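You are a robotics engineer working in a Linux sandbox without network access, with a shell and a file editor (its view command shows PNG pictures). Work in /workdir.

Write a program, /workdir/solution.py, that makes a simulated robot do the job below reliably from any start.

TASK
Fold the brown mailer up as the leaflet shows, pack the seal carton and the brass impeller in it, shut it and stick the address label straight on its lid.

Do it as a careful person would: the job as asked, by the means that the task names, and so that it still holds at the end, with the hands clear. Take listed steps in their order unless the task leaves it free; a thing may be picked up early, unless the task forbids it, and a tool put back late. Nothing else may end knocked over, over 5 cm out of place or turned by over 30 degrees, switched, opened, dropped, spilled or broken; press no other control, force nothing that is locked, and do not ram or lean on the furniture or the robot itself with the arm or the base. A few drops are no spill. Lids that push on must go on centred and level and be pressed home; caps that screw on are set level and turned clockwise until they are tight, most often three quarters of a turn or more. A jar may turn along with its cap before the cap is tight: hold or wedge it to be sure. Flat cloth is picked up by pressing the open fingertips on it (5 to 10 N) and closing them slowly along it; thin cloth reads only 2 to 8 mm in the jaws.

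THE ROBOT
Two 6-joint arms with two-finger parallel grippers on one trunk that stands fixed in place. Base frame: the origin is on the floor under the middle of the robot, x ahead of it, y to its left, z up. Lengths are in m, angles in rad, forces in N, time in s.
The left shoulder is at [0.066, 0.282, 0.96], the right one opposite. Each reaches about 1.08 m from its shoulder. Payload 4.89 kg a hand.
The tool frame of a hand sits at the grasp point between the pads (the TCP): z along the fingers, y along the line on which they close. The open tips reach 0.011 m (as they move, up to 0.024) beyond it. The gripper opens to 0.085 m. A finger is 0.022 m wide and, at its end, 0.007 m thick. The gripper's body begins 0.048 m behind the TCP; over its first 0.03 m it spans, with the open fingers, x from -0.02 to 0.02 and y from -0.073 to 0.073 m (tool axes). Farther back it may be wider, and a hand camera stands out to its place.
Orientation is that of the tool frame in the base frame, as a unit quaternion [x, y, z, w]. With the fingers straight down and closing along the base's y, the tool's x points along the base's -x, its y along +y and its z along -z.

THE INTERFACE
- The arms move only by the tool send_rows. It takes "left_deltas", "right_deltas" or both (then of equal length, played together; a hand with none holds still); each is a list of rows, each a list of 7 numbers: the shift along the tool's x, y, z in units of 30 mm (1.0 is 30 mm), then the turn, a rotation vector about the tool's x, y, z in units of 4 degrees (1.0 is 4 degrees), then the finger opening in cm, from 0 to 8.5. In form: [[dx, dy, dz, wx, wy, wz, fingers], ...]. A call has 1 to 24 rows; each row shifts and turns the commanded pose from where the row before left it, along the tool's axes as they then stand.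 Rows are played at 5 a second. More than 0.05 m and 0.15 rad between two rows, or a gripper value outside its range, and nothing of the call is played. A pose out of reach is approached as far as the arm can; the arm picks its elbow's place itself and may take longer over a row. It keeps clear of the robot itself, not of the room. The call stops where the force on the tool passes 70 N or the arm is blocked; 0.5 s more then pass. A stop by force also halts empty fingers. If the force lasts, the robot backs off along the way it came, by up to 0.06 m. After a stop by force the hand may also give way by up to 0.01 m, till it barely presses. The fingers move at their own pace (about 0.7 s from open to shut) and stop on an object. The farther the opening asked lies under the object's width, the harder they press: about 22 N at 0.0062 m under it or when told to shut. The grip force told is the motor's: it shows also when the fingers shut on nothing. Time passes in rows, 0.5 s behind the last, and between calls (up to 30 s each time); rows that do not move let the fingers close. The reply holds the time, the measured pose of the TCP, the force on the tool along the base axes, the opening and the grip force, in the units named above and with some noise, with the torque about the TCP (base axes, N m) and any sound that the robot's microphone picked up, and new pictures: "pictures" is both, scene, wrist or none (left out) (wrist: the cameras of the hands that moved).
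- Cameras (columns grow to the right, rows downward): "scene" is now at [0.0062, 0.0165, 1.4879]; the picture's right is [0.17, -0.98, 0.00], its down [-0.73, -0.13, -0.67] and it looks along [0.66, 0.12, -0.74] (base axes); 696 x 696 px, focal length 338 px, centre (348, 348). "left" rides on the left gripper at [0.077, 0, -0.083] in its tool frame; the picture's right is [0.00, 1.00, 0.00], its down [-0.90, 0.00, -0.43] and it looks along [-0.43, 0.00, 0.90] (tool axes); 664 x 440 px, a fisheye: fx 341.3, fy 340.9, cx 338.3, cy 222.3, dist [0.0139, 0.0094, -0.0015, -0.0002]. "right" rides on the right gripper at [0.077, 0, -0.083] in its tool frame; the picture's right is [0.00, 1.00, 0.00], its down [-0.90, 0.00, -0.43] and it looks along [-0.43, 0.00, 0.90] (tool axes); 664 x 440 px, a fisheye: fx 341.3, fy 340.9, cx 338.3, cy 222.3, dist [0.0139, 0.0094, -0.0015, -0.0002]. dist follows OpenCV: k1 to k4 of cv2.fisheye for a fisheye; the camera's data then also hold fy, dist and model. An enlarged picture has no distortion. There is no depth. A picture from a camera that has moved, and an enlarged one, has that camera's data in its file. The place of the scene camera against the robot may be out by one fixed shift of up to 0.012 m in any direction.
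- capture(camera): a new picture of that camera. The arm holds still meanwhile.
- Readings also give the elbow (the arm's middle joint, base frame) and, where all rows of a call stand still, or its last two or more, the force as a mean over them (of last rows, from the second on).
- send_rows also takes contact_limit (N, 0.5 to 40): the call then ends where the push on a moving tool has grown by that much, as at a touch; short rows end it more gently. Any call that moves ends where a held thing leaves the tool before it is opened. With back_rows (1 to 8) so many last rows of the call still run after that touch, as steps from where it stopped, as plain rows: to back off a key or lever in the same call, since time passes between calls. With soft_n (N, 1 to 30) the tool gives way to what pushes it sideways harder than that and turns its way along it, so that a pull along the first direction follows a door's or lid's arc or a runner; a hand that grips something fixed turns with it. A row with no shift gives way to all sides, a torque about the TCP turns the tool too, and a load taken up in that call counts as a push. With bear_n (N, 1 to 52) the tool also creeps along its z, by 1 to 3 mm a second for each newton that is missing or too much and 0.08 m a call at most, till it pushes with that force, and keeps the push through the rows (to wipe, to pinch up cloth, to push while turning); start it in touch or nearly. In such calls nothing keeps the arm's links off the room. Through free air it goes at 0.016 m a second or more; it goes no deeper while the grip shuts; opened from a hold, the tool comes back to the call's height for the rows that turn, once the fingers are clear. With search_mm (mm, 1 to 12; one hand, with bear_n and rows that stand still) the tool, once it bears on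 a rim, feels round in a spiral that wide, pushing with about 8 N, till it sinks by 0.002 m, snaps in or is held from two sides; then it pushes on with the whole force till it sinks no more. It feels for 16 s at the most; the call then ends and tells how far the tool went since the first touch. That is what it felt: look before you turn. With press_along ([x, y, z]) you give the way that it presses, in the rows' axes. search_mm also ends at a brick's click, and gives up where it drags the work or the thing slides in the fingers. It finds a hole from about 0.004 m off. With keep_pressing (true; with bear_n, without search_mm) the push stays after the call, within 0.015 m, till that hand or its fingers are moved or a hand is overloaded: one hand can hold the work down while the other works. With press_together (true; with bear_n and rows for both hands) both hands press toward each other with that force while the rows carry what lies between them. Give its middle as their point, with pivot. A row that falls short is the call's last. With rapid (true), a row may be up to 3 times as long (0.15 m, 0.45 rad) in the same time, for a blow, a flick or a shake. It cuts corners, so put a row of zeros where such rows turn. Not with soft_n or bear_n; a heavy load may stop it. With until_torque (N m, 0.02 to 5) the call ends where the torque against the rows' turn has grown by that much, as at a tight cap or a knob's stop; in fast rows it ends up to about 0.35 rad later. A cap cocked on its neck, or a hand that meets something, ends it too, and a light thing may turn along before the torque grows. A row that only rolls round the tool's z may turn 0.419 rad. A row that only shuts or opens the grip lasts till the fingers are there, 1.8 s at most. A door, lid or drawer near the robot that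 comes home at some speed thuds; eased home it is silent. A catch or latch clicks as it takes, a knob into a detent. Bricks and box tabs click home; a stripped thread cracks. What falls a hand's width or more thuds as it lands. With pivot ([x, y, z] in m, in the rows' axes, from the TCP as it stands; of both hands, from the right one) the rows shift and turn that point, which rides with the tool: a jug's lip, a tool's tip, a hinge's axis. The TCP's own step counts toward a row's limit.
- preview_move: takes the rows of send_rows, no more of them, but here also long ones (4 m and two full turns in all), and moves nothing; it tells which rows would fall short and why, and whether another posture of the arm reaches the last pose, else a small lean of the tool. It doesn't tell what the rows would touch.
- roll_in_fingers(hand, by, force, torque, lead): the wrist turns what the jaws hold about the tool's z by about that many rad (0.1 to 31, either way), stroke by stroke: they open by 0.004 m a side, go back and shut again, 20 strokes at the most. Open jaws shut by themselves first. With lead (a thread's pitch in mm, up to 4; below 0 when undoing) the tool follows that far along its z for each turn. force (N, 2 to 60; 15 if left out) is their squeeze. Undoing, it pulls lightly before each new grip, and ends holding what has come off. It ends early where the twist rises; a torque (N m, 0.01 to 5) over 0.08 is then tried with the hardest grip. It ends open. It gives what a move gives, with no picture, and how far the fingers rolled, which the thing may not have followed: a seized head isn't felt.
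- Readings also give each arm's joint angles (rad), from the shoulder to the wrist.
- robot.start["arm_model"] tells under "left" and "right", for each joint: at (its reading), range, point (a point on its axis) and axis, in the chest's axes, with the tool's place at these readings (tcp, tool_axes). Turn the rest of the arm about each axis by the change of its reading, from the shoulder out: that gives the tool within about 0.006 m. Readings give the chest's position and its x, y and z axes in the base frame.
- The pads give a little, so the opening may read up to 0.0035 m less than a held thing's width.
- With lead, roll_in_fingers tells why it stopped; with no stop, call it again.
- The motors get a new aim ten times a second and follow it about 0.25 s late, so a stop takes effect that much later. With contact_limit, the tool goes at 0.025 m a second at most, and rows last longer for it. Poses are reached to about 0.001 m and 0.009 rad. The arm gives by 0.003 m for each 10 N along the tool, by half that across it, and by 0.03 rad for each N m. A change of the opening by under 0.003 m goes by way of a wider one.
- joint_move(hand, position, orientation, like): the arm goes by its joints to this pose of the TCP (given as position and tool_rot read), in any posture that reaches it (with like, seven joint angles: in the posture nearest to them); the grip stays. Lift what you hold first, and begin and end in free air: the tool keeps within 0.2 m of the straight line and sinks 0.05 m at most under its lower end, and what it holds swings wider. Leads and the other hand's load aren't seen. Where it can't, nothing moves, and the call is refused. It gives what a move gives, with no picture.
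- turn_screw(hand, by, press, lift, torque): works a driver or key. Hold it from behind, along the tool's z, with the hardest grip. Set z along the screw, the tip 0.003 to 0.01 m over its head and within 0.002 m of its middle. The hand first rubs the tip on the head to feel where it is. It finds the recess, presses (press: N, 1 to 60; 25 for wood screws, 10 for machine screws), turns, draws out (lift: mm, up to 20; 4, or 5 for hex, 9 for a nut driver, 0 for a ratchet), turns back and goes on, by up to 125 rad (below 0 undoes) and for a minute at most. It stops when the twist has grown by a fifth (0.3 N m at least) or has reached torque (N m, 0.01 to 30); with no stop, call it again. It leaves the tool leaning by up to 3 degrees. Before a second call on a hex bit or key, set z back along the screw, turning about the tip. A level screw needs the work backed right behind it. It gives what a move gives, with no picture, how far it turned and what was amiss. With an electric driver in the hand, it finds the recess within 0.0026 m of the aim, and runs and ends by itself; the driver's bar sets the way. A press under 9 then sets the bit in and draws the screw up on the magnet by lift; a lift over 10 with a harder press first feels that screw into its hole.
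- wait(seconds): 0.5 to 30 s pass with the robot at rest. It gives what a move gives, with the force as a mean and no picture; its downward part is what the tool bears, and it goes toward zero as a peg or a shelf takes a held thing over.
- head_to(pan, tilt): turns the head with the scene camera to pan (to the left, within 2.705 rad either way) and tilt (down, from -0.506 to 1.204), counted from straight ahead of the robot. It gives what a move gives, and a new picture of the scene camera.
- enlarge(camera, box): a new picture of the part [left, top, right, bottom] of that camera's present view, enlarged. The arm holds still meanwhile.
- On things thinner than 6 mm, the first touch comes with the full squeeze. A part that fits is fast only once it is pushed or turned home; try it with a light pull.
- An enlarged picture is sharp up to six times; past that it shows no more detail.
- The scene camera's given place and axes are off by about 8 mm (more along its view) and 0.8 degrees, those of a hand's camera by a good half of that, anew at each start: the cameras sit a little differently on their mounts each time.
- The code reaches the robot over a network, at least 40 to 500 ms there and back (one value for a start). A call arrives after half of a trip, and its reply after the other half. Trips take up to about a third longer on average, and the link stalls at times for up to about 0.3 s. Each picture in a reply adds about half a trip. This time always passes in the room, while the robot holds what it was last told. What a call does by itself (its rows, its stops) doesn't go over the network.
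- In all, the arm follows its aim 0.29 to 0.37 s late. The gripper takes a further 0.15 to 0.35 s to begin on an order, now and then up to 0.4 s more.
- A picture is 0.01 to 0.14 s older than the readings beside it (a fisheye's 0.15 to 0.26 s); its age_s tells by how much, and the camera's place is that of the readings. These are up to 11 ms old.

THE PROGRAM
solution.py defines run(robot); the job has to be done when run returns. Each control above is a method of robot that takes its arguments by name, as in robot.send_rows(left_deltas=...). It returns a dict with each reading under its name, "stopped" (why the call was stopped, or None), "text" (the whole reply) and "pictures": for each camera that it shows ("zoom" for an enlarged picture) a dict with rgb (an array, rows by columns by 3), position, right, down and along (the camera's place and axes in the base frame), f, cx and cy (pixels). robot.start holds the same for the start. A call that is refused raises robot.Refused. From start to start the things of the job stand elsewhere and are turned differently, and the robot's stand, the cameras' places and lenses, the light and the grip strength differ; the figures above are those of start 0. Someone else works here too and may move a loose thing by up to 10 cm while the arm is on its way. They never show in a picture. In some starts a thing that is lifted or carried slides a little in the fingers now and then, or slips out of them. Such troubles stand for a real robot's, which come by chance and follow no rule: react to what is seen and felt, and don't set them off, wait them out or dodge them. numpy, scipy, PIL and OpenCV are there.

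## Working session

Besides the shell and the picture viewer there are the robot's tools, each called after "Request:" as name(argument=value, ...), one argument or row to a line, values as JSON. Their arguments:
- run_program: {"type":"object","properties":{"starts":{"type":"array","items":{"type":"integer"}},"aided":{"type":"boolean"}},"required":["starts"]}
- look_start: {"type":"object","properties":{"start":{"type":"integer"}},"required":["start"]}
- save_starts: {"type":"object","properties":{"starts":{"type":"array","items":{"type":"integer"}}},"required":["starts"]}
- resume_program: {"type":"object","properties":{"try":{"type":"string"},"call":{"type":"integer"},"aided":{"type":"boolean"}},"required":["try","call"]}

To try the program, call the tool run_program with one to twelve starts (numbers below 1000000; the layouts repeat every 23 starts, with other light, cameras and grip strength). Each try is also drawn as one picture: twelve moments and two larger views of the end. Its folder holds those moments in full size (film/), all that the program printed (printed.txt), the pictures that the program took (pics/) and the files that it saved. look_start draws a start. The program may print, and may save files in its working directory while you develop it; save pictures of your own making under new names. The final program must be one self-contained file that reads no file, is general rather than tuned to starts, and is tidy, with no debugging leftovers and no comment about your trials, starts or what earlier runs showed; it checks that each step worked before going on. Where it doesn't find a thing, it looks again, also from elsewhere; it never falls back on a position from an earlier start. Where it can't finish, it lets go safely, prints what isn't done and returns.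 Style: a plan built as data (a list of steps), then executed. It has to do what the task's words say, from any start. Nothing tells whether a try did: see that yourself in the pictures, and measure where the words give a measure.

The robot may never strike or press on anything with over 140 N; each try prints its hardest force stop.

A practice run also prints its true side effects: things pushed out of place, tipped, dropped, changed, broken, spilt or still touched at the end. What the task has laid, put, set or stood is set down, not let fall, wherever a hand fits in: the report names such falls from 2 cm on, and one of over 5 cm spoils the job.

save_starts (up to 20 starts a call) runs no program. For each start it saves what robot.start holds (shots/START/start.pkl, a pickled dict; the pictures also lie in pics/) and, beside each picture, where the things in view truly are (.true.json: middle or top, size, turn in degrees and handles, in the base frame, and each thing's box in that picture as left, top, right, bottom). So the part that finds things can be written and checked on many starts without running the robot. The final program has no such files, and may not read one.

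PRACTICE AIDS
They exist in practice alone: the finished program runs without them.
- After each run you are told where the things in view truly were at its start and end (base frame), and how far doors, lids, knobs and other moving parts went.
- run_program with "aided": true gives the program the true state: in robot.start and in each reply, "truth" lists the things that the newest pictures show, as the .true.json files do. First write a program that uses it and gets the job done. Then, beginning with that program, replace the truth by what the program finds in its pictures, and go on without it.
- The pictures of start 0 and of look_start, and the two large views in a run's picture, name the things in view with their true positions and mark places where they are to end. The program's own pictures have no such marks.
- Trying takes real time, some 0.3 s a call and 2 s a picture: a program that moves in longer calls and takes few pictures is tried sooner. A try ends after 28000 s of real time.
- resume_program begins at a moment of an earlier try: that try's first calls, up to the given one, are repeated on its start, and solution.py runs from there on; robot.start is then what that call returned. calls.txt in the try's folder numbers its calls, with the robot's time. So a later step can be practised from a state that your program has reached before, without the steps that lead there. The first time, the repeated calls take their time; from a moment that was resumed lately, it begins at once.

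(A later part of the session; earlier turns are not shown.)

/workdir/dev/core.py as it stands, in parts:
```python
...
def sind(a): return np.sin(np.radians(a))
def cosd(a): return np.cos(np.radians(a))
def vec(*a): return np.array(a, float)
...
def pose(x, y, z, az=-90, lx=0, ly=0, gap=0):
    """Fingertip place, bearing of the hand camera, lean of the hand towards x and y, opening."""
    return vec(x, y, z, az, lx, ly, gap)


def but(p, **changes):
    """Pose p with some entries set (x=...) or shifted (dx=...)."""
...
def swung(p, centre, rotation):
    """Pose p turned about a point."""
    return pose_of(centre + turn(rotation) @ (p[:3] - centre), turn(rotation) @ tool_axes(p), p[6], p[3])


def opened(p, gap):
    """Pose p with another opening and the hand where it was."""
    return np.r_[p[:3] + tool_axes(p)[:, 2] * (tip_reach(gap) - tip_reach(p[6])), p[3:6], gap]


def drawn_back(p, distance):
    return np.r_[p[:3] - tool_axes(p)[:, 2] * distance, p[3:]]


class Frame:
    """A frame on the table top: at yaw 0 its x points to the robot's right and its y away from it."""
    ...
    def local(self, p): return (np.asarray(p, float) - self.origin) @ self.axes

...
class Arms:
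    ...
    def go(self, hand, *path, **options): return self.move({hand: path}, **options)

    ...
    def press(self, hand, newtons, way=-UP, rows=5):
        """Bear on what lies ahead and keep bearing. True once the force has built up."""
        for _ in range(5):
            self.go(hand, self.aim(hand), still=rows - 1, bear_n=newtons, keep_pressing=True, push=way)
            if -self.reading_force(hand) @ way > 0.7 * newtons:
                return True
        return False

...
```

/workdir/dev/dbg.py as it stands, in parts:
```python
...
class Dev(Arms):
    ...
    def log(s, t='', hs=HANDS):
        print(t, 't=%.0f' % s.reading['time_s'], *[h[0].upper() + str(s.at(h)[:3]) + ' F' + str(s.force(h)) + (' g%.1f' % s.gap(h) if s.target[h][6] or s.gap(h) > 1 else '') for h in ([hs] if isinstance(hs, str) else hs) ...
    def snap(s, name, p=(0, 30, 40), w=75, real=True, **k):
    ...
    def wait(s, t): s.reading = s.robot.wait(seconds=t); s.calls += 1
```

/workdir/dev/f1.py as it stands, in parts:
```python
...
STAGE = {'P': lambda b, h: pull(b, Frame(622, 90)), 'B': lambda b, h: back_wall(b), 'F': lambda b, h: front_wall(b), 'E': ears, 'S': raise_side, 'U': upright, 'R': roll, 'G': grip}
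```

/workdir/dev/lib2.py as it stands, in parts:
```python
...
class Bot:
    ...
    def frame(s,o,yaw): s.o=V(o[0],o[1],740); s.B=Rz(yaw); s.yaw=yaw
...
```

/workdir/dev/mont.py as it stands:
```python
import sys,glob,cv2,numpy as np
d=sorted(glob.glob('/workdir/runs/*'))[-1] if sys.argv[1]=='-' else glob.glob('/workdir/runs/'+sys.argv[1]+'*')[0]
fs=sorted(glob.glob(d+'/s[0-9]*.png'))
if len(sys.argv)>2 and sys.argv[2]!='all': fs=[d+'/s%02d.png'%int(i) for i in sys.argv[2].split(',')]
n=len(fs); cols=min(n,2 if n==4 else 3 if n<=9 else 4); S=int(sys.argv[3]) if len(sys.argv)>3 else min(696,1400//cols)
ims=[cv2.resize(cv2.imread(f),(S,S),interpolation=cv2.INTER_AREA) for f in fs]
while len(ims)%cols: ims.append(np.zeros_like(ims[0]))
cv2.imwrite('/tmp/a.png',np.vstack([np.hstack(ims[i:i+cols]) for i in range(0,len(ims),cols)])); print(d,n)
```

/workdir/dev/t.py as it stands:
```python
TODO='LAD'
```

```bash
cd /workdir; cat dev/f2.py; cat dev/loc.py
```

```text
def push_back(b, hand):
    m = side_of(hand); b.go(other(hand), side_of(other(hand))(PARK))
    b.go(hand, m(but(GRIP, dy=60)), step=14); b.frame = Frame(*b.frame.point([0, 60, 0])[:2], b.frame.yaw)
    b.go(hand, m(but(GRIP, gap=24)), still=2); b.go(hand, m(drawn_back(but(GRIP, gap=24), 80)), m(but(PARK, az=-60)), m(PARK)); b.snap('back', w=100)

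def item(b, name):
    t = [t for t in b.seen_items if t['name'] == name]
    return b.frame.local(1000 * np.array(t[0]['centre'])), t[0]['yaw'] + 90 - b.frame.yaw

def pack(b, hand):
    v = dict(p=(0, 0, 30), az=180, el=50, width=0.35)
    b.seen_items = b.reading['truth'] if b.local else b.robot.capture(camera='scene')['truth']
    found = {n: item(b, n) for n in ('seal carton', 'brass impeller')}
    for name, width, x, y, az in (('seal carton', 48, -12, 2, -90), ('brass impeller', 52, 23, 2, -52)):
        c, yaw = found[name]; a = (yaw % 180 - 180) if width == 48 else az
        g = pose(c[0], c[1], 6, az=a, gap=width + 24)
        b.go(hand, pose(250, -10, 110), but(g, z=110), but(g, z=40)); b.go(hand, but(g, z=10), step=15, still=1); g = but(g, z=4, gap=width - 9); b.go(hand, g, still=3); b.snap('held', p=c, real=False, el=20, width=0.2); b.state('held', hs=hand)
        p = pose(x, y, 7, az=az, gap=width - 9)
        b.go(hand, but(g, z=36), but(p, x=max(c[0], 235), z=36), but(p, x=190, z=36), but(p, x=150, z=84), but(p, z=84), step=30, still=2); b.snap('over', real=False, el=10, width=0.3)
        b.go(hand, but(p, z=16), step=15); b.go(hand, but(p, z=3), contact_limit=4); b.state('down', hs=hand)
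        p = opened(but(b.aim(hand), dz=1), width + 8); b.go(hand, p, still=2); b.snap('put', **v)
        if width == 48:
            p = but(p, x=-41, z=21, lx=22, gap=60); b.go(hand, p, step=10, still=1); b.snap('nudged', **v)
            p = but(p, x=-20, z=60, lx=10); b.go(hand, p)
        b.go(hand, but(p, z=100))
    b.go(hand, PARK); b.snap('packed', **v)

HINGE = vec(0, 62, 64)
def on_lid(p, closed=-5): return swung(p, HINGE, [closed, 0, 0])
def both(*P): return {'left': [mirrored(q) for q in P], 'right': list(P)}
def wing_grip(a, gap=0, back=0): return on_lid(swung(drawn_back(pose(108, 62, 108, az=0, lx=50, gap=gap), back), vec(81.8, 62, 0), [0, 0, -a]))
def tuck_grip(a, gap=0, back=0): return on_lid(swung(drawn_back(pose(36, 62, 196, az=TAZ, lx=45, gap=gap), back), vec(0, 62, 173.6), [a, 0, 0]))
TAZ = 0; PG = 9

def tuck(b, hand):
    v = dict(p=(0, 40, 130), az=-130, el=15, width=0.45); way = pose(230, 20, 190, az=-30, lx=40, gap=45)
    b.move({'left': [mirrored(p) for p in (way, wing_grip(0, 45, 70), wing_grip(0, 45))], 'right': [but(way, z=230), tuck_grip(0, 45, 70), tuck_grip(0, 45)]}); b.snap('ready', real=False, **v)
    b.move({'left': [mirrored(wing_grip(0, 14))], 'right': [tuck_grip(0, 14)]}, still=1); b.move({'left': [mirrored(wing_grip(0))], 'right': [tuck_grip(0)]}, still=3); b.state('gripped', hs=HANDS)
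    b.go(hand, *[tuck_grip(a) for a in np.linspace(0, 82, 6)[1:]], still=5); b.snap('folded', **v); b.log('folded')
    b.go(hand, *[tuck_grip(a) for a in (62, 43)]); b.go(hand, tuck_grip(43, 24), still=2); b.go(hand, tuck_grip(43, 24, 65))
    def die(across, up, behind): return on_lid(pose(15, 62 - across / 2 + behind / 2, 173.6 + up, az=TAZ, lx=45, gap=across + behind))
    b.go(hand, but(die(22, 66, 16), dx=45), die(22, 52, 16), die(29, 25, 9), die(32, 6, 6), die(32, -6, 2), step=15, still=2); b.snap('120', **v)
    b.go(hand, die(32, 6, 6), die(30, 30, 12), step=15); b.go(hand, but(die(30, 30, 12), x=140), wing_grip(0, 45, 60), wing_grip(0, 45)); b.snap('free', **v)
    b.go(hand, wing_grip(0, 14), still=1); b.go(hand, wing_grip(0), still=3); b.state('gripped', hs=HANDS)

def swing(b, hand):
    v = dict(p=(0, 40, 130), az=180, el=60, width=0.45)
    for h in ('right', 'left'):
        m = side_of(h)
        b.go(h, *[m(wing_grip(a)) for a in range(15, 106, 15)], still=2); b.snap('swung', **v); b.log('swung')
        b.go(h, *[m(wing_grip(a)) for a in (88, 71, 54)])
    b.move(both(wing_grip(54, 24)), still=2); b.move(both(wing_grip(54, 24, 55))); b.snap('free', **v)

def wing(b, hand):
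    v = dict(p=(0, 50, 120), az=180, el=60, width=0.4)
    def die(across, out, behind): return on_lid(pose(81.8 + out, 62 - across / 2 + behind / 2, 120, az=0, lx=65, gap=across + behind))
    b.move(both(die(24, 70, 16), die(24, 34, 16))); b.snap('ready', real=False, **v)
    b.move(both(die(27, 12, 13), die(30, -4, 10), die(30, -18, 4), die(26, -28, 3)), step=12); b.snap('130', **v)
    b.move(both(die(14, -30, 2.5)), step=15, still=1); b.move(both(die(PG - 1.5, -30, 1.5)), still=4); b.snap('pinched', real=False, **v); b.state('pinched', hs=HANDS)
    b.move(both(die(14, -30, 4), die(28, -26, 6), die(32, -10, 10), die(30, 10, 12), die(30, 60, 12)), step=15); b.snap('free', **v)

def lid_point(lid, r): return vec(np.interp(lid, [0, 25], [62, 57]), 64.4) + r * vec(-sind(lid), cosd(lid))
def behind(lid, gap, d, lift=0, lean=0, tilt=0):
    "the rear fingertip on the lid, d from its fold"
    y, z = lid_point(lid, 109.6 - d) + 1.5 * vec(cosd(lid), sind(lid))
    return pose(20, y - gap / 2 * cosd(tilt), z - gap / 2 * sind(tilt) + lift + 11 * sind(lean), az=0, lx=lean, ly=-tilt, gap=gap)
def straddle(lid, fold, d=34, lean=0):
    half = 90 - fold / 2
    return behind(lid, 2 * (d * sind(half) + 1.5 * cosd(half)), d, lean=lean, tilt=lid - half)

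def shut(b, hand):
    v = dict(p=(0, 0, 100), az=-100, el=10, width=0.45); t = pose(98, 0, 70, az=0, lx=22)
    b.move({'left': [mirrored(p) for p in (pose(170, 0, 140, az=0, lx=35), but(t, z=100), but(t, z=76))], 'right': [pose(170, 40, 190, az=0, lx=45, gap=52), pose(110, 45, 235, az=0, lx=45, gap=80)]}); b.press('left', 15); b.state('top', hs='left')
    import os; E = vec(*eval(os.environ.get('E', '0,0,0'))); b.frame = Frame(*b.frame.point(E[:3])[:2], b.frame.yaw)
    b.go(hand, behind(-12, 80, 10, lift=50, lean=40, tilt=-10), behind(-12, 80, 10, lean=40, tilt=-10)); b.snap('ready', real=False, **v)
    b.go(hand, behind(5, 80, 10, lean=35, tilt=-14), behind(25, 80, 12, lean=20, tilt=-18), behind(45, 80, 16, tilt=-20), step=18); b.snap('44', **v)
    b.go(hand, behind(45, 72, 26, tilt=-24), *[straddle(l, f, d) for l, f, d in ((45, 56, 38), (45, 70, 39), (45, 82, 39), (46, 93, 39), (48, 104, 38))], behind(52, 40, 36, tilt=19), step=15, still=1); b.snap('52', **v); b.log('52')
    b.go(hand, behind(60, 40, 36, tilt=26), behind(66, 40, 35, tilt=26), step=8); b.snap('66', **v); b.log('66')
    b.go(hand, behind(72, 40, 33, tilt=17), behind(78, 40, 32, tilt=7), behind(85, 40, 32, tilt=-6), step=8); b.snap('85', **v)
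    for a in (90, 94, 97):
        b.go(hand, behind(a, 40, 32, tilt=-16), step=4, still=2); b.state(str(a), hs=hand)
        if b.force(hand)[2] > 12: break
    b.snap('shut', **v); b.wait(3)
    b.go(hand, but(b.aim(hand), dz=15), step=3); b.state('eased', hs=hand); b.move({'right': [but(b.aim(hand), dz=70), pose(190, -60, 160, az=-30, lx=30)], 'left': [but(b.aim('left'), dz=30), mirrored(pose(190, -60, 160, az=-30, lx=30))]}); b.wait(3); b.snap('end', **v)
STAGE.update(K=push_back, I=pack, H=swing, W=wing, T=tuck, L=shut)

def peek(b, hand):
    hand = 'left'; box = b.frame; b.frame = Frame(857, 378, -76 + 90)
    for i, p in enumerate((pose(0, -110, 125, az=-90, ly=-45, gap=40), pose(-110, -50, 110, az=0, lx=-60, gap=40))):
        b.go(hand, but(p, dz=60), p)
        if not b.local: im = b.robot.capture(camera='left')['pictures']['left']['rgb']; cv2.imwrite('peek%d.png' % i, im[:, :, ::-1])
    b.go(hand, but(p, dz=60)); b.snap('feeder', p=(0, 0, 60), w=35); b.frame = box; b.snap('box')
STAGE['A'] = peek
import sys,pickle,os; sys.path.insert(0,'/workdir/dev')
import rep
src=''.join(open('/workdir/dev/'+f).read() for f in ['core.py','dbg.py']+sys.argv[1].split('+'))
ns={}; exec(compile(src,'x','exec'),ns)
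a=sys.argv[2] if len(sys.argv)>2 else ''
if a.startswith('@'):
    r=pickle.load(open('/tmp/%s.pkl'%a[1:],'rb')); r.frames=[]; m=r.start['arm_model']; r.start=r.reply(None); r.start['arm_model']=m; r.peak=0
else: r=rep.Robot(**eval('dict(%s)'%a))
ns['ARG']=os.environ.get('A','')
try: ns['run'](r)
finally:
    print('peak %.0f N, %d calls, %.0f s'%(r.peak,r.calls,r.d.time))
    if r.frames: r.save(pick=eval(sys.argv[3]) if len(sys.argv)>3 and sys.argv[3] else None)
    if os.environ.get('SAVE'): r.frames=[]; pickle.dump(r,open('/tmp/%s.pkl'%os.environ['SAVE'],'wb'))
```

```bash
cd /workdir; cat > dev/f3.py <<'E'

def wrist_view(b, name, hand='left', box=(178, 110, 498, 430)):
    b.n += 1
    if b.local: return
    im = b.robot.enlarge(camera=hand, box=list(box))['pictures']['zoom']['rgb'][:, :, ::-1].copy(); cv2.putText(im, '%d %s' % (b.n, name), (5, 25), 0, 0.8, (0, 255, 255), 2); cv2.imwrite('s%02d.png' % b.n, im)

def lab(b):
    return ' '.join('%s%s y%.0f/%d z%s' % (t['name'][:3], b.frame.local(1000 * np.array(t['centre'])).round(), t['yaw'] + 90 - b.frame.yaw, t['tilt'], 1000 * np.array(t['foot_top_z']) - 740) for t in b.reading['truth'] if t['name'] in ('address label', 'brown mailer'))

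def by_tab(x, y, z, pitch, gap=0):
    "holding the label's tab, whose root lies at x, y, z"
    return opened(pose(x, y - 16 * cosd(pitch), z + 16 * sind(pitch), az=-180, ly=pitch - 90), gap)

def take_label(b, hand):
    hand = 'left'; box = b.frame; b.frame = Frame(857, 378, -76 + 90)
    g = lambda gap=0: by_tab(-33, -15.8, 75, 32, gap)
    b.go(hand, but(drawn_back(g(46), 70), dz=30), drawn_back(g(46), 40)); b.go(hand, g(46), step=15, still=1)
    b.go(hand, g(10), still=1); b.go(hand, g(), still=4); b.log('shut', hand)
    def peeled(a1, a2=0, a3=0):
        return but(swung(g(), vec(-15.8, 0, 75), [0, a1, 0]), dx=31.7 * (2 - cosd(a2) - cosd(a3)), dz=31.7 * (sind(a2) + sind(a3)))
    b.go(hand, *[peeled(*a) for a in ((8,), (16,), (24,), (24, 5), (24, 10), (24, 17), (24, 24), (24, 24, 8), (24, 24, 16), (24, 24, 24))], still=1, contact_limit=8); b.log('peeled', hand)
    b.go(hand, but(peeled(24, 24, 24), dz=20), but(g(), dz=90), step=20); b.log('free', hand)
    b.frame = box

def lay_label(b, hand):
    hand = 'left'; b.snap('before', p=(19, 0, 80), w=75); b.frame = b.true; v = dict(p=(19, 0, 80), w=45); Z = 65.5
    def g(a, pitch=35, gap=0): return by_tab(19.5 - 33, 47.5 - 63.3 * cosd(a), Z + 63.3 * sind(a), pitch, gap)
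    def rep(n): b.log(n); print('   ', lab(b))
    view = pose(190, -5, 75, az=0, lx=62, gap=85); side = lambda n: wrist_view(b, n, 'right', (188, 20, 488, 320))
    b.go(hand, but(g(50), dx=-110, dz=45), but(g(50), dz=25), still=2); b.go('right', but(view, dz=50), view); side('over'); b.robot.capture(camera='scene'); b.wait(0.5); rep('over')
    for a in (45, 30, 15, 0):
        b.go(hand, g(a + 7), g(a), step=8, still=1); rep('at %d' % a)
        if a in (45, 0): side('at %d' % a)
    t = pose(48, 0, Z, az=0, lx=35)
    b.go('right', but(t, x=120, dz=40), but(t, dz=30), but(t, dz=13)); b.press('right', 8); rep('pressed'); b.snap('pressed', **v)
    for gap in (4, 8, 14):
        b.go(hand, g(0, 35, gap), still=3); rep('open %d' % gap)
    wrist_view(b, 'open')
    for d in (4, 10, 20, 45):
        b.go(hand, drawn_back(g(0, 35, 14), d), step=5, still=1); rep('back %d' % d)
        if d in (10, 45): wrist_view(b, 'back')
    b.go('right', but(t, dz=30), view); side('free'); b.snap('end', **v); b.wait(0.5); rep('end')
STAGE.update(A=take_label, D=lay_label)
E
cat dev/core.py dev/dbg.py dev/f1.py dev/f2.py dev/f3.py dev/t.py > solution.py
```

```text
(no output)
```

Request:
resume_program(
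  try="032_start0",
  call=160,
  aided=true,
)

```text
start 0: the program ran to its end; ended at 391 s after 58 calls; force stops 0; side effects: none; picture: runs/044_start0/film.png
truly, at the start (base frame, m): brown mailer middle [0.724, 0.101, 0.741], turned -103.0 degrees; seal carton middle [0.834, -0.19, 0.749], turned -50.0 degrees; brown mailer inside top [0.728, 0.1, 0.743], turned -103.0 degrees; brass impeller middle [0.728, -0.191, 0.749], turned 21.0 degrees; address label middle [0.857, 0.378, 0.815], turned -76.0 degrees; brown mailer left front ear middle [0.666, 0.233, 0.741], turned to -0.0 degrees (shut 90.0, open 0.0); brown mailer left inner wall middle [0.769, 0.29, 0.741], turned to 0.0 degrees (shut 90.0, open 0.0); brown mailer left wall top middle [0.761, 0.257, 0.741], turned to 0.0 degrees (shut 90.0, open 0.0); brown mailer left outer wall middle [0.753, 0.223, 0.741], turned to -0.0 degrees (shut 90.0, open 0.0); brown mailer front wall middle [0.639, 0.122, 0.741], turned to 0.0 degrees (shut 90.0, open 0.0); label feeder middle [0.891, 0.387, 0.777], turned -76.0 degrees; brown mailer left back ear middle [0.835, 0.193, 0.741], turned to 0.0 degrees (shut 90.0, open 0.0); brown mailer right inner wall middle [0.679, -0.088, 0.741], turned to 0.0 degrees (shut 90.0, open 0.0); brown mailer right wall top middle [0.687, -0.054, 0.741], turned to 0.0 degrees (shut 90.0, open 0.0); brown mailer right front ear middle [0.613, 0.009, 0.741], turned to -0.0 degrees (shut 90.0, open 0.0); brown mailer right outer wall middle [0.695, -0.02, 0.741], turned to -0.0 degrees (shut 90.0, open 0.0)
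truly, at the end (base frame, m): brown mailer middle [0.676, 0.106, 0.741], turned -90.0 degrees; address label middle [0.677, 0.089, 0.804], turned -90.0 degrees; brown mailer front wall middle [0.619, 0.106, 0.773], turned to 89.0 degrees (shut 90.0, open 0.0); brown mailer tuck flap middle [0.623, 0.106, 0.772], turned to 88.4 degrees (shut 90.0, open 0.0); brown mailer lid middle [0.677, 0.106, 0.802], turned to 91.2 degrees (shut 90.0, open 0.0); brown mailer right wall top middle [0.677, 0.016, 0.805], turned to 88.8 degrees (shut 90.0, open 0.0); brown mailer right outer wall middle [0.677, 0.013, 0.773], turned to 89.6 degrees (shut 90.0, open 0.0); brown mailer right front ear middle [0.645, 0.016, 0.772], turned to 89.5 degrees (shut 90.0, open 0.0); brown mailer right inner wall middle [0.677, 0.02, 0.774], turned to 90.6 degrees (shut 90.0, open 0.0); brown mailer left wall top middle [0.676, 0.197, 0.804], turned to 92.9 degrees (shut 90.0, open 0.0); brown mailer right back ear middle [0.708, 0.016, 0.771], turned to 89.5 degrees (shut 90.0, open 0.0); brown mailer right lid wing middle [0.678, 0.026, 0.779], turned to 94.6 degrees (shut 90.0, open 0.0); brown mailer left lid wing middle [0.677, 0.186, 0.779], turned to 95.2 degrees (shut 90.0, open 0.0); brown mailer left inner wall middle [0.676, 0.193, 0.773], turned to 86.4 degrees (shut 90.0, open 0.0); brown mailer left outer wall middle [0.676, 0.2, 0.773], turned to 89.6 degrees (shut 90.0, open 0.0); brown mailer left back ear middle [0.707, 0.197, 0.771], turned to 89.5 degrees (shut 90.0, open 0.0)
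truly, parts that move: brown mailer left front ear turns from 90 (shut) to 0 (open) degrees: -0 at the start, -0 to 89.5 on the way, 89.5 at the end; brown mailer left inner wall turns from 90 (shut) to 0 (open) degrees: 0 at the start, 0 to 86.4 on the way, 86.4 at the end; brown mailer left wall top turns from 90 (shut) to 0 (open) degrees: 0 at the start, 0 to 92.9 on the way, 92.9 at the end; brown mailer left outer wall turns from 90 (shut) to 0 (open) degrees: -0 at the start, -0 to 89.6 on the way, 89.6 at the end; brown mailer front wall turns from 90 (shut) to 0 (open) degrees: 0 at the start, 0 to 89.7 on the way, 89 at the end; brown mailer left back ear turns from 90 (shut) to 0 (open) degrees: 0 at the start, 0 to 89.5 on the way, 89.5 at the end; brown mailer right inner wall turns from 90 (shut) to 0 (open) degrees: 0 at the start, 0 to 90.6 on the way, 90.6 at the end; brown mailer right wall top turns from 90 (shut) to 0 (open) degrees: 0 at the start, 0 to 88.9 on the way, 88.8 at the end
2] 
  c29 t358 #8 before @[0. 0. 1.] 0/0 Lid=91 RLW=95 TF=88
over t=365 L[-14.3  -8.7 149.2] F[ 0.1 -0.   0.2] R[190.5  -4.7  75.4] F[ 0.  -0.2  0.1] g85.0 
    bro[0. 0. 1.] y0/0 z[0. 3.] add[ 19.  10. 124.] y-5/49 z[ 86. 163.]
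at 45 t=366 L[-14.1  -9.6 118.8] F[-0.7 -0.5  0.2] R[190.6  -4.7  75.4] F[-0.3  0.3  0. ] g85.0 
    bro[0. 0. 1.] y0/0 z[0. 3.] add[20. 13. 98.] y-3/41 z[ 66. 130.]
at 30 t=368 L[-12.8 -20.  104.5] F[-0.2  0.1 -0.7] R[190.5  -4.7  75.4] F[ 1.  -0.2  0.5] g85.0 
    bro[0. 0. 1.] y0/0 z[0. 3.] add[21.  6. 90.] y-1/28 z[ 66. 114.]
at 15 t=370 L[-13.5 -26.5  91.5] F[-0.4  0.1 -0.4] R[190.6  -4.7  75.4] F[ 0.1 -0.7  0.5] g85.0 
    bro[0. 0. 1.] y0/0 z[0. 3.] add[20.  1. 83.] y-1/17 z[ 66. 101.]
at 0 t=371 L[-14.9 -29.2  76. ] F[ 0.1 -0.9 -0.1] R[190.6  -4.7  75.4] F[-0.2 -0.   0.1] g85.0 
    bro[0. 0. 1.] y0/0 z[0. 3.] add[19.  0. 75.] y0/4 z[64. 85.]
pressed t=375 L[-15.  -28.7  74.6] F[-0.3  0.6 -3. ] R[48.   0.7 70.7] F[ 0.6 -1.4  5.7] 
    bro[0. 0. 2.] y0/0 z[0. 3.] add[18.  0. 73.] y0/3 z[62. 84.]
  c39 t375 #12 pressed @[0. 0. 2.] 0/0 LIW=86 LLW=95 Lid=91 RLW=95 TF=88
open 4 t=377 L[-13.7 -29.1  75.5] F[-0.5  1.  -2.2] g1.9 R[48.1  0.9 70.6] F[ 0.7 -2.2  7.9] 
    bro[ 0. -1.  1.] y1/0 z[0. 3.] add[18. -1. 74.] y1/2 z[62. 86.]
open 8 t=378 L[-13.7 -29.2  75.5] F[-0.2  0.4 -0.7] g7.8 R[48.   1.1 70.6] F[ 0.4 -1.   7.7] 
    bro[ 0. -1.  1.] y1/0 z[0. 3.] add[18. -1. 72.] y1/2 z[62. 82.]
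open 14 t=380 L[-13.7 -29.3  75.6] F[-0.1  0.1 -0.1] g13.8 R[48.1  1.  70.6] F[-0.3  0.2  7.6] 
    bro[ 0. -1.  1.] y1/0 z[0. 3.] add[18. -1. 71.] y1/2 z[62. 80.]
back 4 t=382 L[-12.9 -32.5  77.5] F[ 0.5 -0.1  0.4] g13.8 R[48.1  1.  70.6] F[-0.4  0.6  7.8] 
    bro[ 1. -1.  1.] y1/0 z[0. 3.] add[18. -1. 71.] y1/2 z[62. 79.]
back 10 t=383 L[-13.2 -36.6  81.2] F[-0.1  0.2  0.8] g13.8 R[48.1  1.  70.6] F[-0.6  0.2  8.1] 
    bro[ 1. -1.  1.] y1/0 z[0. 3.] add[18. -1. 71.] y1/2 z[62. 80.]
back 20 t=385 L[-12.6 -46.2  87.3] F[-0.3 -0.2 -0.3] g13.8 R[48.1  1.  70.6] F[-0.2  0.4  7.6] 
    bro[ 1. -1.  1.] y1/0 z[0. 3.] add[18. -1. 64.] y1/2 z[62. 67.]
back 45 t=387 L[-14.2 -64.7 100.2] F[ 0.5 -0.6  0.6] g13.8 R[48.1  1.  70.6] F[-0.2  0.4  7.4] 
    bro[ 1. -2.  1.] y1/0 z[0. 3.] add[18. -1. 64.] y1/2 z[62. 67.]
  c48 t389 #17 end @[ 1. -2.  1.] 1/0 LIW=86 LLW=95 Lid=91 RLW=95 TF=88
end t=391 L[-14.2 -64.4 100. ] F[-0.1  0.1  0.1] g13.8 R[190.7  -7.8  70.8] F[-0.  -0.  -0.1] g85.0 
    bro[ 1. -2.  1.] y1/0 z[0. 3.] add[18. -1. 64.] y1/2 z[62. 67.]
```

```bash
cd /workdir; python3 dev/mont.py - 9,10,11,12,13,14,16,17 460
```

```text
/workdir/runs/044_start0 8
```

View /tmp/a.png

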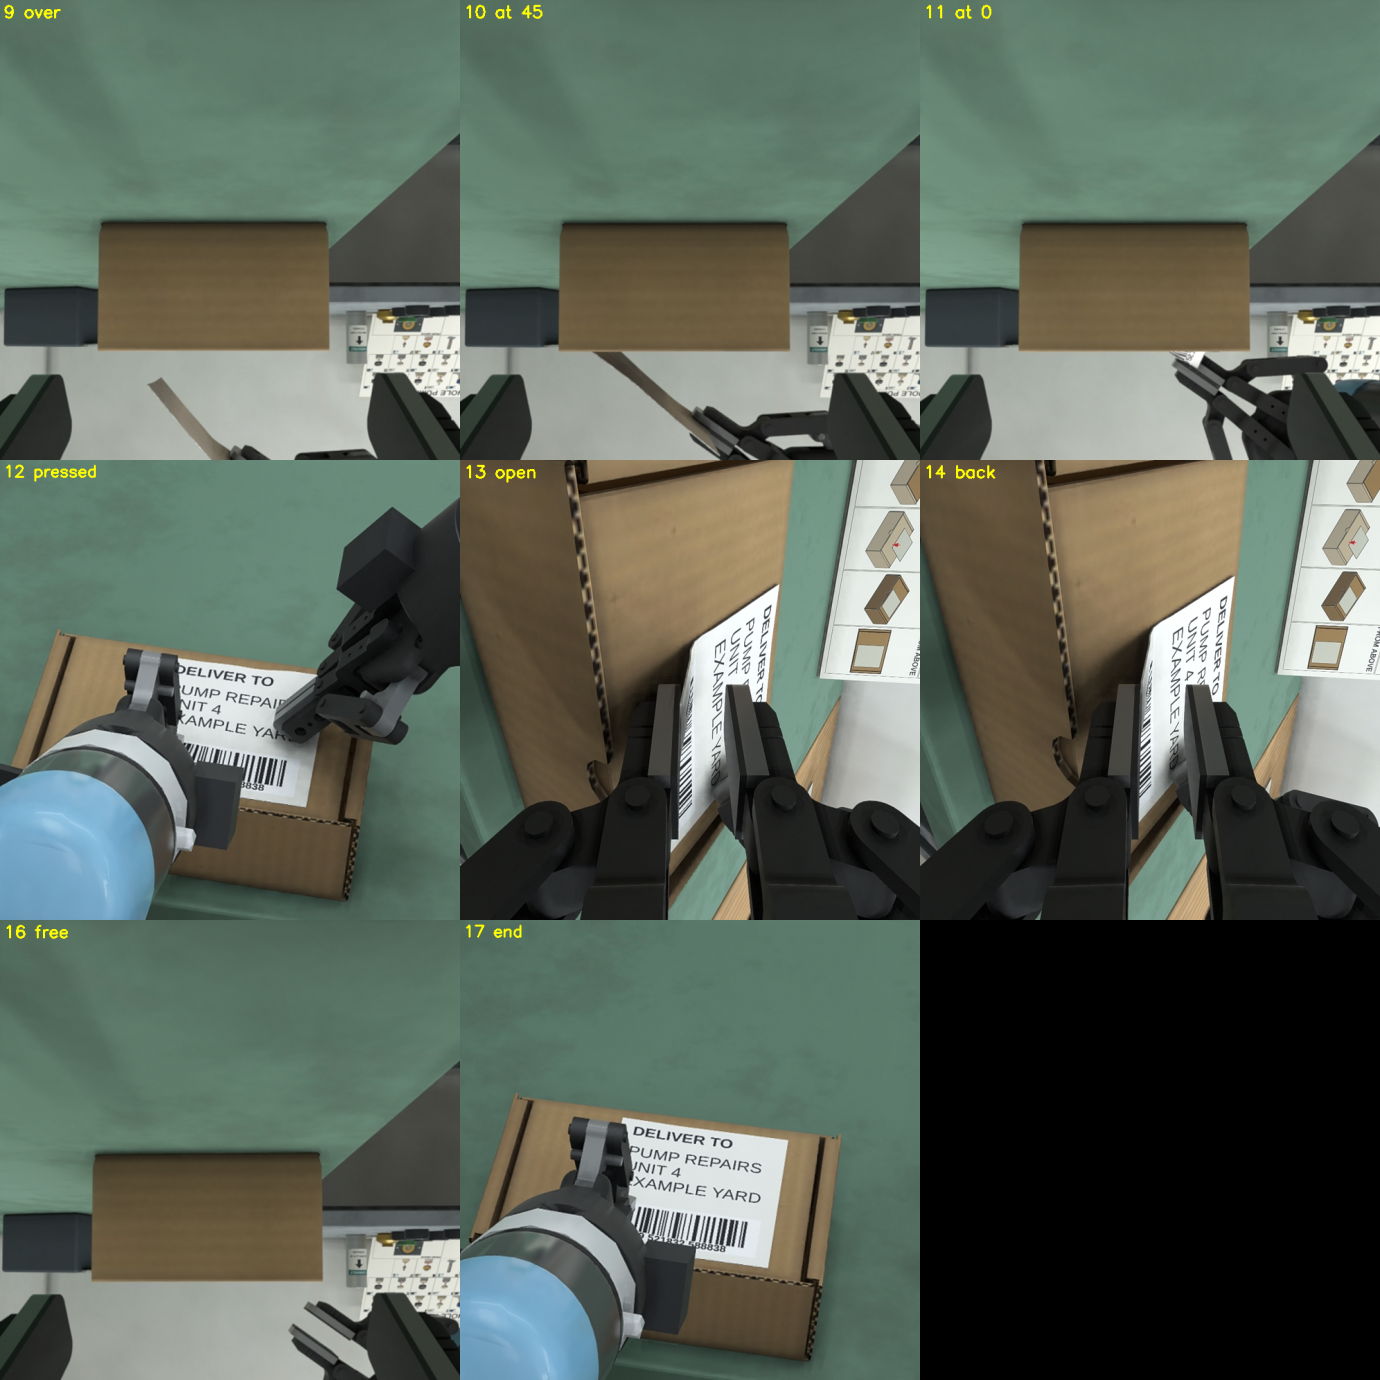

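```bash
cd /workdir/dev; cat lay.py vis.py kin.py; sed -n 1,200p rep.py | cut -c1-260 | head -150
```

```text
import json,glob,sys,numpy as np,cv2,pickle
sys.path.insert(0,'/workdir/dev')
from rep import PAN
from vis import *
def things(s):
    out={}
    for f in glob.glob(f'/workdir/shots/{s}/pics/000_*.true.json'):
        for t in json.load(open(f))['things']: out[t['name']]=t
    return out
def R2(a): a=np.radians(a); return np.array([[np.cos(a),-np.sin(a)],[np.sin(a),np.cos(a)]])
if __name__=='__main__':
    ims=[]
    for s in range(20):
        d=pickle.load(open(f'/workdir/shots/{s}/start.pkl','rb')); c=d['pictures']['scene']
        im=rect(c,(0,0,0.74),(0,-1,0),(1,0,0),(-0.6,0.48),(0.45,1.25),0.003)[:,:,::-1].copy()
        px=lambda P:np.c_[(0.6-P[:,1])/0.003,(1.25-P[:,0])/0.003].round().astype(np.int32)
        T=things(s); m=T['brown mailer']
        for n in PAN: cv2.polylines(im,[px(np.array(PAN[n][1])/1e3@R2(m['yaw']).T+m['centre'][:2])],True,(0,255,255),1)
        for n in ('seal carton','brass impeller','label feeder','address label'):
            if n not in T: continue
            t=T[n]; P=np.array([(-1,-1),(1,-1),(1,1),(-1,1)])*np.array(t['size'][:2])/2
            cv2.polylines(im,[px(P@R2(t['yaw']).T+t['centre'][:2])],True,(255,0,255),1)
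        cv2.putText(im,str(s),(3,18),0,0.7,(0,0,255),2); ims.append(im)
        print(s,*[(n[:8],T[n]['centre'][:2],T[n]['yaw']) for n in ('brown mailer','seal carton','brass impeller','label feeder') if n in T])
    cv2.imwrite('/tmp/a.png',np.vstack([np.hstack(ims[i:i+4]) for i in range(0,20,4)]))
import numpy as np, cv2
def project(c,P):
    d=np.asarray(P,float)-np.array(c['position'])
    x,y,z=d@np.array(c['right']),d@np.array(c['down']),d@np.array(c['along'])
    if c.get('dist') is not None:
        r=np.hypot(x,y)+1e-12; t=np.arctan2(r,z); k=c['dist']; t2=t*t
        td=t*(1+t2*(k[0]+t2*(k[1]+t2*(k[2]+t2*k[3]))))
        return np.stack([c['cx']+c['f']*td*x/r,c['cy']+c['fy']*td*y/r],-1)
    return np.stack([c['cx']+c['f']*x/z,c['cy']+c['f']*y/z],-1)
def rect(c,o,ex,ey,xr,yr,res):
    xs=np.arange(xr[0],xr[1],res); ys=np.arange(yr[1],yr[0],-res)
    P=np.array(o)+xs[None,:,None]*np.array(ex)+ys[:,None,None]*np.array(ey)
    uv=project(c,P).astype(np.float32)-0.5
    return cv2.remap(c['rgb'],uv[...,0],uv[...,1],cv2.INTER_CUBIC)
import numpy as np, pickle
from scipy.spatial.transform import Rotation as Rot
def rv(v):
    t=np.linalg.norm(v)
    if t<1e-12: return np.eye(3)
    k=np.array(v)/t; K=np.array([[0,-k[2],k[1]],[k[2],0,-k[0]],[-k[1],k[0],0]])
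    return np.eye(3)+np.sin(t)*K+(1-np.cos(t))*K@K
def logr(R): return Rot.from_matrix(R).as_rotvec()
class Kin:
    def __init__(s,m,chest=(0,0,0.96)):
        I=[0,1,3,4,5,6]
        s.at=np.array(m['at'])[I]; s.rng=np.array(m['range'])[I]; s.pt=np.array(m['point'])[I]+chest
        s.ax=np.array(m['axis'])[I]; s.ax/=np.linalg.norm(s.ax,axis=1)[:,None]
        s.tcp=np.array(m['tcp'])+chest; s.R0=Rot.from_matrix(np.array(m['tool_axes']).T).as_matrix(); s.q=s.at.copy()
    def fk(s,q):
        R=np.eye(3); t=np.zeros(3); P=[];A=[]
        for i in range(6):
            P.append(R@s.pt[i]+t); A.append(R@s.ax[i])
            Ri=rv(s.ax[i]*(q[i]-s.at[i])); t=t+R@(s.pt[i]-Ri@s.pt[i]); R=R@Ri
        return R@s.tcp+t,R@s.R0,np.array(P),np.array(A)
    def ik(s,p,R,q=None,it=40):
        q=(s.q if q is None else q).copy()
        for _ in range(it):
            pp,RR,P,A=s.fk(q); e=np.r_[p-pp,0.3*logr(R@RR.T)]
            if np.linalg.norm(e)<2e-5: break
            J=np.r_[np.cross(A,pp-P).T,0.3*A.T]
            dq=J.T@np.linalg.solve(J@J.T+1e-4*np.eye(6),e); dq*=min(1,0.3/max(1e-9,np.abs(dq).max()))
            q=np.clip(q+dq,s.rng[:,0],s.rng[:,1])
        return q,np.linalg.norm(e)
    def caps(s,q):
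        "capsules of forearm, wrists and the tool's barrel"
        p,R,P,A=s.fk(q); z=R[:,2]; W=P[5]-z*0.1
        n=P[4]-P[3]; n/=np.linalg.norm(n); a=W-P[4]; a/=np.linalg.norm(a); cam=p+R@[0.083,0,-0.101]
        return [(P[2],P[3],0.04),(P[3]-n*0.02,P[3]+n*0.12,0.04),(P[4]-a*0.01,P[4]+a*0.11,0.04),(W-z*0.02,W+z*0.06,0.04),(W,p-z*0.125,0.04),(p-z*0.103,cam,0.018),(p-z*0.064-R[:,1]*0.052,p-z*0.064+R[:,1]*0.052,0.02)]
def segd(a,b,c,d):
    t=np.linspace(0,1,15)[:,None]; X=a+t*(b-a); v=d-c; u=np.clip((X-c)@v/(v@v),0,1)[:,None]
    return np.linalg.norm(X-c-u*v,axis=1).min()
def load(start=0):
    d=pickle.load(open(f'/workdir/shots/{start}/start.pkl','rb'))
    return {h:Kin(d['arm_model'][h]) for h in ('left','right')},d
"""My own rough model of the cell, for designing motions offline."""
import numpy as np, mujoco, cv2, sys
from scipy.spatial import ConvexHull
from kin import *
T=1.5
import os
MARGIN=' margin="0.005" gap="0.005"' if int(mujoco.__version__.split('.')[1])<9 else ' gap="0.005"'
def mir(P): return [(-x,y) for x,y in P]
def box(x0,x1,y0,y1): return [(x0,y0),(x1,y0),(x1,y1),(x0,y1)]
EAR=[(89.9,59.3),(139,59.3),(141.7,62),(141.7,101),(119,115),(89.9,117)]
WING=[(81.8,121.5),(99,128),(118,143),(134.3,168),(134.3,204),(81.8,222)]
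TUCK=[(-77,229),(77,229),(77,268),(72,279),(61,284),(-61,284),(-72,279),(-77,268)]
PAN={'floor':(None,box(-93.2,93.2,-56.5,56.5),None,None,0),
 'front wall':('floor',box(-89.9,89.9,-119.4,-56.5),(0,-56.5),(-1,0),180),
 'back wall':('floor',box(-89.9,89.9,56.5,119.4),(0,56.5),(1,0),180),
 'lid':('back wall',box(-81.8,81.8,119.4,229),(0,119.4),(1,0),164),
 'tuck flap':('lid',TUCK,(0,229),(1,0),154)}
for n,s in (('right',1),('left',-1)):
    f=(lambda P:P) if s>0 else mir
    PAN[n+' front ear']=('front wall',f([(x,-y) for x,y in EAR]),(s*89.9,-88),(0,-s),58)
    PAN[n+' back ear']=('back wall',f(EAR),(s*89.9,88),(0,-s),58)
    PAN[n+' lid wing']=('lid',f(WING),(s*81.8,172),(0,-s),100)
    PAN[n+' outer wall']=('floor',f(box(93.2,156.3,-57.8,57.8)),(s*93.2,0),(0,-s),113)
    PAN[n+' wall top']=(n+' outer wall',f(box(156.3,163.2,-54.5,54.5)),(s*156.3,0),(0,-s),109)
    PAN[n+' inner wall']=(n+' wall top',f([(163.2,-54),(223.3,-51),(223.3,51),(163.2,54)]),(s*163.2,0),(0,-s),108)
def build(o,yaw,edge,mu_pad,mu_tab,mu_card,items,limit):
    assets=[]
    def mesh(name,V):
        assets.append(f'<mesh name="{name}" vertex="'+' '.join('%.5f'%v for v in np.ravel(V))+'"/>')
    def panel(n):
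        par,P,piv,ax,L=PAN[n]; k=n.replace(' ','_')
        mesh(k,[(x/1e3,y/1e3,z/1e3) for x,y in P for z in (-T,T)])
        j='<freejoint name="floor"/>' if par is None else f'<joint name="{k}" pos="{piv[0]/1e3} {piv[1]/1e3} 0" axis="{ax[0]} {ax[1]} 0" range="-100 {limit}" stiffness="1" damping="{L*5e-5}" armature="{L*4e-7}" frictionloss="{L*1.2e-4}" solimpfriction="0.999 0
        pos=f'pos="{o[0]} {o[1]} {0.7415}" euler="0 0 {yaw}"' if par is None else ''
        Q=np.array(P)/1e3; c=(Q.max(0)+Q.min(0))/2; z=(Q.max(0)-Q.min(0))/2
        shape=f'type="box" pos="{c[0]} {c[1]} 0" size="{z[0]} {z[1]} {T/1e3}"' if len(P)==4 and 'inner' not in n else f'type="mesh" mesh="{k}"'
        return f'<body name="{k}" {pos}>{j}<geom name="{k}" {shape} density="170" contype="2" conaffinity="7" friction="{mu_card}" rgba=".75 .6 .42 1"/>'+''.join(panel(c) for c in PAN if PAN[c][0]==n)+'</body>'
    blank=panel('floor')
    def prism(name,P,w): mesh(name,[(x/1e3,y/1e3,z/1e3) for y,z in P for x in (-w,w)]); return f'type="mesh" mesh="{name}"'
    hands=acts=eqs=''
    for h in ('left','right'):
        G='contype="4" conaffinity="10" priority="2" mass="0.01"'+MARGIN
        D=G+' friction="0.5" rgba=".3 .3 .33 1"'
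        fing=''
        for s in (1,-1):
            k=f'{h}{s}'; m=lambda P:[(s*y,z) for y,z in P]
            fing+=f'''<body pos="0 {s*0.0132} -0.078" gravcomp="1"><joint name="a{k}" axis="{s} 0 0" range="-2 47" armature="0.002" damping="0.15"/>
            <geom name="link{k}" {prism('l'+k,m([(-6,0),(0,-6),(6,-3),(42,41),(37,50),(31,46)]),19.5)} {D}/>
            <body pos="0 {s*0.037} 0.044" gravcomp="1"><joint name="b{k}" axis="{-s} 0 0" armature="0.002"/>
            <geom name="pad{k}" type="box" size="0.011 0.0035 0.01875" pos="0 {s*-0.0042} 0.0257" {G} friction="{mu_pad}" rgba=".6 .6 .65 1"/>
            <geom name="back{k}" {prism('f'+k,m([(-1,5),(5,5),(5,35),(2,38),(-1,38)]),7.5)} {D}/>
            <geom name="knuckle{k}" {prism('k'+k,m([(-6,-4),(-6,6),(5,6),(21,-1),(24,-7),(19,-13)]),13.5)} {D}/></body></body>
            <body pos="0 {s*0.0306} -0.084" gravcomp="1"><joint name="c{k}" axis="{s} 0 0" armature="0.002"/>
            <body pos="0 {s*0.0315} -0.0037" gravcomp="1"><joint name="d{k}" axis="{-s} 0 0" armature="0.002"/>
            <geom name="coupler{k}" {prism('c'+k,m([(-6,0),(0,-6),(6,0),(12,47),(6,53),(0,47)]),17.5)} {D}/></body><inertial pos="0 0 0" mass="0.01" diaginertia="1e-5 1e-5 1e-5"/></body>'''
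            E='solref="0.004 1" solimp="0.99 0.999 0.001"'
            eqs+=f'<joint joint1="b{k}" joint2="a{k}" {E}/><joint joint1="c{k}" joint2="a{k}" {E}/><joint joint1="d{k}" joint2="a{k}" polycoef="0 0.01 0 0 0" {E}/>'
        eqs+=f'<joint joint1="a{h}1" joint2="a{h}-1" {E}/>'
        hands+=f'''<body name="m{h}" mocap="true"><site name="m{h}"/></body><body name="{h}" gravcomp="1"><freejoint name="{h}"/><site name="{h}"/>
        <inertial pos="0 0 0" mass="3" diaginertia="0.03 0.03 0.03"/>
        <geom name="barrel{h}" type="cylinder" size="0.038 0.09" pos="0 0 -0.193" {D}/>
        <geom name="palm{h}" {prism('p'+h,[(-15,-48),(15,-48),(42,-85),(37,-104),(-37,-104),(-42,-85)],12)} {D}/>
        <geom name="sbox{h}" type="box" size="0.0125 0.022 0.019" pos="-0.0425 0 -0.103" {D}/>
        <geom name="cam{h}" type="box" size="0.013 0.013 0.013" pos="0.083 0 -0.101" euler="0 -25 0" {D}/>
        <geom name="stalk{h}" type="box" size="0.022 0.005 0.005" pos="0.054 0 -0.114" euler="0 -25 0" {D}/>{fing}</body>'''
        acts+=f'<position name="g{h}" joint="a{h}1" kp="22" forcerange="-2.4 2.4"/>'
    its=''
    for n,(x,y,a) in items.items():
        g={'seal carton':'type="box" size="0.036 0.024 0.0095" mass="0.04" rgba=".9 .5 .1 1"','brass impeller':'type="cylinder" size="0.026 0.009" mass="0.12" rgba=".8 .7 .1 1"'}[n]
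        its+=f'<body name="{n}" pos="{x} {y} 0.7496" euler="0 0 {a}"><freejoint/><geom name="{n}" {g} contype="2" conaffinity="7" friction="0.5"/></body>'
    return f'''<mujoco><option timestep="0.002" jacobian="sparse" tolerance="1e-7" iterations="30" integrator="implicitfast" cone="elliptic" impratio="50" noslip_iterations="0"><flag multiccd="enable"/></option>
    <default><geom solref="0.004 1" solimp="0.97 0.995 0.0005"/></default><asset>{''.join(assets)}</asset>
    <worldbody><geom name="top" type="box" size="0.3 0.6 0.015" pos="{edge+0.3} 0.05 0.725" contype="8" conaffinity="2" priority="1" friction="{mu_tab}" rgba=".3 .5 .42 1"/><geom name="table" type="plane" size="2 2 1" pos="0 0 0.74" contype="0" conaffinity="0"
    {blank}{its}{hands}</worldbody><equality>{eqs}</equality><actuator>{acts}</actuator></mujoco>'''
def gap2a(g): return np.arcsin(0.037/0.0575)-np.arcsin((0.037-(0.085-g)/2)/0.0575)
def a2gap(a): return 0.085-2*(0.037-0.0575*np.sin(np.arcsin(0.037/0.0575)-a))
HS=('left','right')
class Refused(Exception): pass
class Robot:
    Refused=Refused
    def __init__(s,o=(0.7241,0.1012),yaw=-103.1,edge=0.6,seed=0,mu_pad=0.6,mu_tab=0.5,mu_card=0.45,items={},limit=179,back=(0.48,9),slop=0.0005,start=0):
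        s.m=m=mujoco.MjModel.from_xml_string(build(o,yaw,edge,mu_pad,mu_tab,mu_card,items,limit)); s.d=d=mujoco.MjData(m)
        s.rng=np.random.default_rng(seed); s.K,st=load(start); s.items=items; s.back=back; s.slop=slop
        s.names=[n for n in PAN if n!='floor']; J=[m.joint(n.replace(' ','_')) for n in s.names]
        s.qa=np.array([j.qposadr[0] for j in J]); s.ji=np.array([j.id for j in J]); s.L=np.array([PAN[n][4] for n in s.names])/180
        s.mx=np.zeros(len(J)); s.rest=np.zeros(len(J)); s.latched={}
        s.cmd={};s.aim={};s.g={};s.gq={};s.keep={};s.F={};s.M={};s.hist={};s.play={};s.Ff={}
        for h in HS:
            p,R=s.K[h].tcp.copy(),s.K[h].R0.copy(); s.cmd[h]=[p,R]; s.aim[h]=[p.copy(),R.copy()]; s.g[h]=0.085; s.gq[h]=0.085; s.play[h]=p.copy()
            a=m.joint(h).qposadr[0]; d.qpos[a:a+3]=p; d.qpos[a+3:a+7]=np.roll(Rot.from_matrix(R).as_quat(),1); s.F[h]=np.zeros(3); s.M[h]=np.zeros(3); s.Ff[h]=np.zeros(3)
            s.hist[h]=[(p.copy(),R.copy())]*10
        s.hb={h:m.body(h).id for h in HS}; s.hv={h:m.joint(h).dofadr[0] for h in HS}
        for h in HS: m.dof_damping[s.hv[h]:s.hv[h]+3]=300; m.dof_damping[s.hv[h]+3:s.hv[h]+6]=1.8
        mujoco.mj_forward(m,d); s.tick(0.1); s.calls=0; s.peak=0; s.warned=set(); s.frames=[]; s.film=None; s.touch={}
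        s.start=s.reply(None); s.start['arm_model']=st['arm_model']; s.start['pictures']={}
    def creases(s):
        m,d=s.m,s.d; q=np.degrees(d.qpos[s.qa]); s.mx=np.maximum(s.mx,np.abs(q))
        s.cr=getattr(s,'cr',0*q); s.cr=s.cr+(1-s.cr)*(np.abs(q)>np.maximum(20,0.93*s.mx))*0.01/5
        sb=np.maximum(12,np.minimum(s.mx,(s.back[0]-0.08*s.cr)*s.mx+s.back[1]))
        My=np.interp(s.mx,[0,45,100],[0.23,0.23,0.16])*s.L*(1-0.15*s.cr)
        s.rest=np.clip(s.rest,q-sb,q+sb); m.jnt_stiffness[s.ji]=My/np.radians(sb); m.qpos_spring[s.qa]=np.radians(s.rest)
        fl=m.body('floor').id; Rf=d.xmat[fl].reshape(3,3); d.qfrc_applied[:]=0
        for n,sg in (('right',1),('left',-1)):
            b=m.body(n+'_inner_wall').id; p=d.xpos[b]+d.xmat[b].reshape(3,3)@[sg*0.2245,0,0]; l=Rf.T@(p-d.xpos[fl])
            if n not in s.latched and abs(sg*l[0]-0.0863)<0.0015 and l[2]<0.0045:
                s.latched[n]=d.time; s.sound='click'
                for k in (' outer wall',' wall top',' inner wall'):
                    i=s.names.index(n+k); m.jnt_range[s.ji[i]]=np.radians([89,90.5])
    def pose(s,h): return s.d.xpos[s.hb[h]].copy(),s.d.xmat[s.hb[h]].reshape(3,3).copy()
    def tick(s,dur=0.02):
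        m,d=s.m,s.d
        for _ in range(int(round(dur/0.02))):
            for h in HS:
                s.hist[h]=s.hist[h][1:]+[(s.cmd[h][0].copy(),s.cmd[h][1].copy())]; p,R=s.hist[h][2]
                s.play[h]=np.clip(s.play[h],p-s.slop,p+s.slop)
                s.aim[h][0]=s.aim[h][0]+0.18*(s.play[h]-s.aim[h][0]); D=s.aim[h][1].T@R; s.aim[h][1]=s.aim[h][1]@rv(0.09*np.array([D[2,1]-D[1,2],D[0,2]-D[2,0],D[1,0]-D[0,1]]))
                tg=s.g[h] if s.g[h]>0 else -0.007
                s.gq[h]+=np.clip(tg-s.gq[h],-0.0024,0.0024); d.ctrl[m.actuator('g'+h).id]=gap2a(s.gq[h])
            for _ in range(2):
                s.creases()
                for h in HS:
                    p,R=s.pose(h); f=R@((R.T@(s.aim[h][0]-p))*[5000,5000,3300]); D=s.aim[h][1]@R.T; t=33*0.5*np.array([D[2,1]-D[1,2],D[0,2]-D[2,0],D[1,0]-D[0,1]])
                    d.xfrc_applied[s.hb[h]]=np.r_[f,t]; v=d.qvel[s.hv[h]:s.hv[h]+3]
                    s.F[h]=-(f-300*v); s.M[h]=-t
                mujoco.mj_step(m,d,5)
            for h in HS: s.Ff[h]+=0.35*(s.F[h]-s.Ff[h])
            if getattr(s,'touch',None) is not None:
                k=(m.geom_contype[d.contact.geom]==4).any(1)
                for (g1,g2),dist in zip(d.contact.geom[k],d.contact.dist[k]):
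                    if m.geom_contype[g1]!=4: g1,g2=g2,g1
                    a,b=m.geom(g1).name,m.geom(g2).name
                    a=a.replace('left','L').replace('right','R').replace('-1','').replace('1','').replace('back','pad')+'>'+(''.join(w[0] for w in b.split('_')).upper() if '_' in b else b)
                    s.touch[a]=min(s.touch.get(a,9),max(0,dist*1000))
    def angles(s): return dict(zip(s.names,np.degrees(s.d.qpos[s.qa])))
    def truth(s):
        d,m=s.d,s.m; out=[]
        for n,b in [('brown mailer','floor')]+[(n,n) for n in s.items]:
            i=m.body(b).id; R=d.xmat[i].reshape(3,3)
            out.append(dict(name=n,centre=list(d.xpos[i]),yaw=np.degrees(np.arctan2(R[1,0],R[0,0])),tilt=round(np.degrees(np.arccos(min(1,R[2,2]))))))
        return out+[dict(name='brown mailer '+n,now=a) for n,a in s.angles().items()]
    def reply(s,stop,text=''):
        r={'stopped':stop,'time_s':s.d.time,'truth':s.truth(),'pictures':{},'text':text+'time_s'}
        if getattr(s,'sound',None): r['sound']=s.sound; r['text']+='\nheard: '+s.sound; s.sound=None
        for h in HS:
            p,R=s.pose(h); r[h+'_position']=list(p); r[h+'_tool_rot']=list(Rot.from_matrix(R).as_quat())
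            r[h+'_contact_force']=list(s.Ff[h]+s.rng.normal(0,0.55,3)); r[h+'_mean force']=list(s.Ff[h]+s.rng.normal(0,0.15,3)); r[h+'_moment']=list(s.M[h])
            r[h+'_finger_gap']=max(0,a2gap(s.d.joint(f'a{h}1').qpos[0])); r[h+'_joint angles']=list(np.insert(s.K[h].q,2,0))
        return r
    def check(s):
        for h in HS:
```

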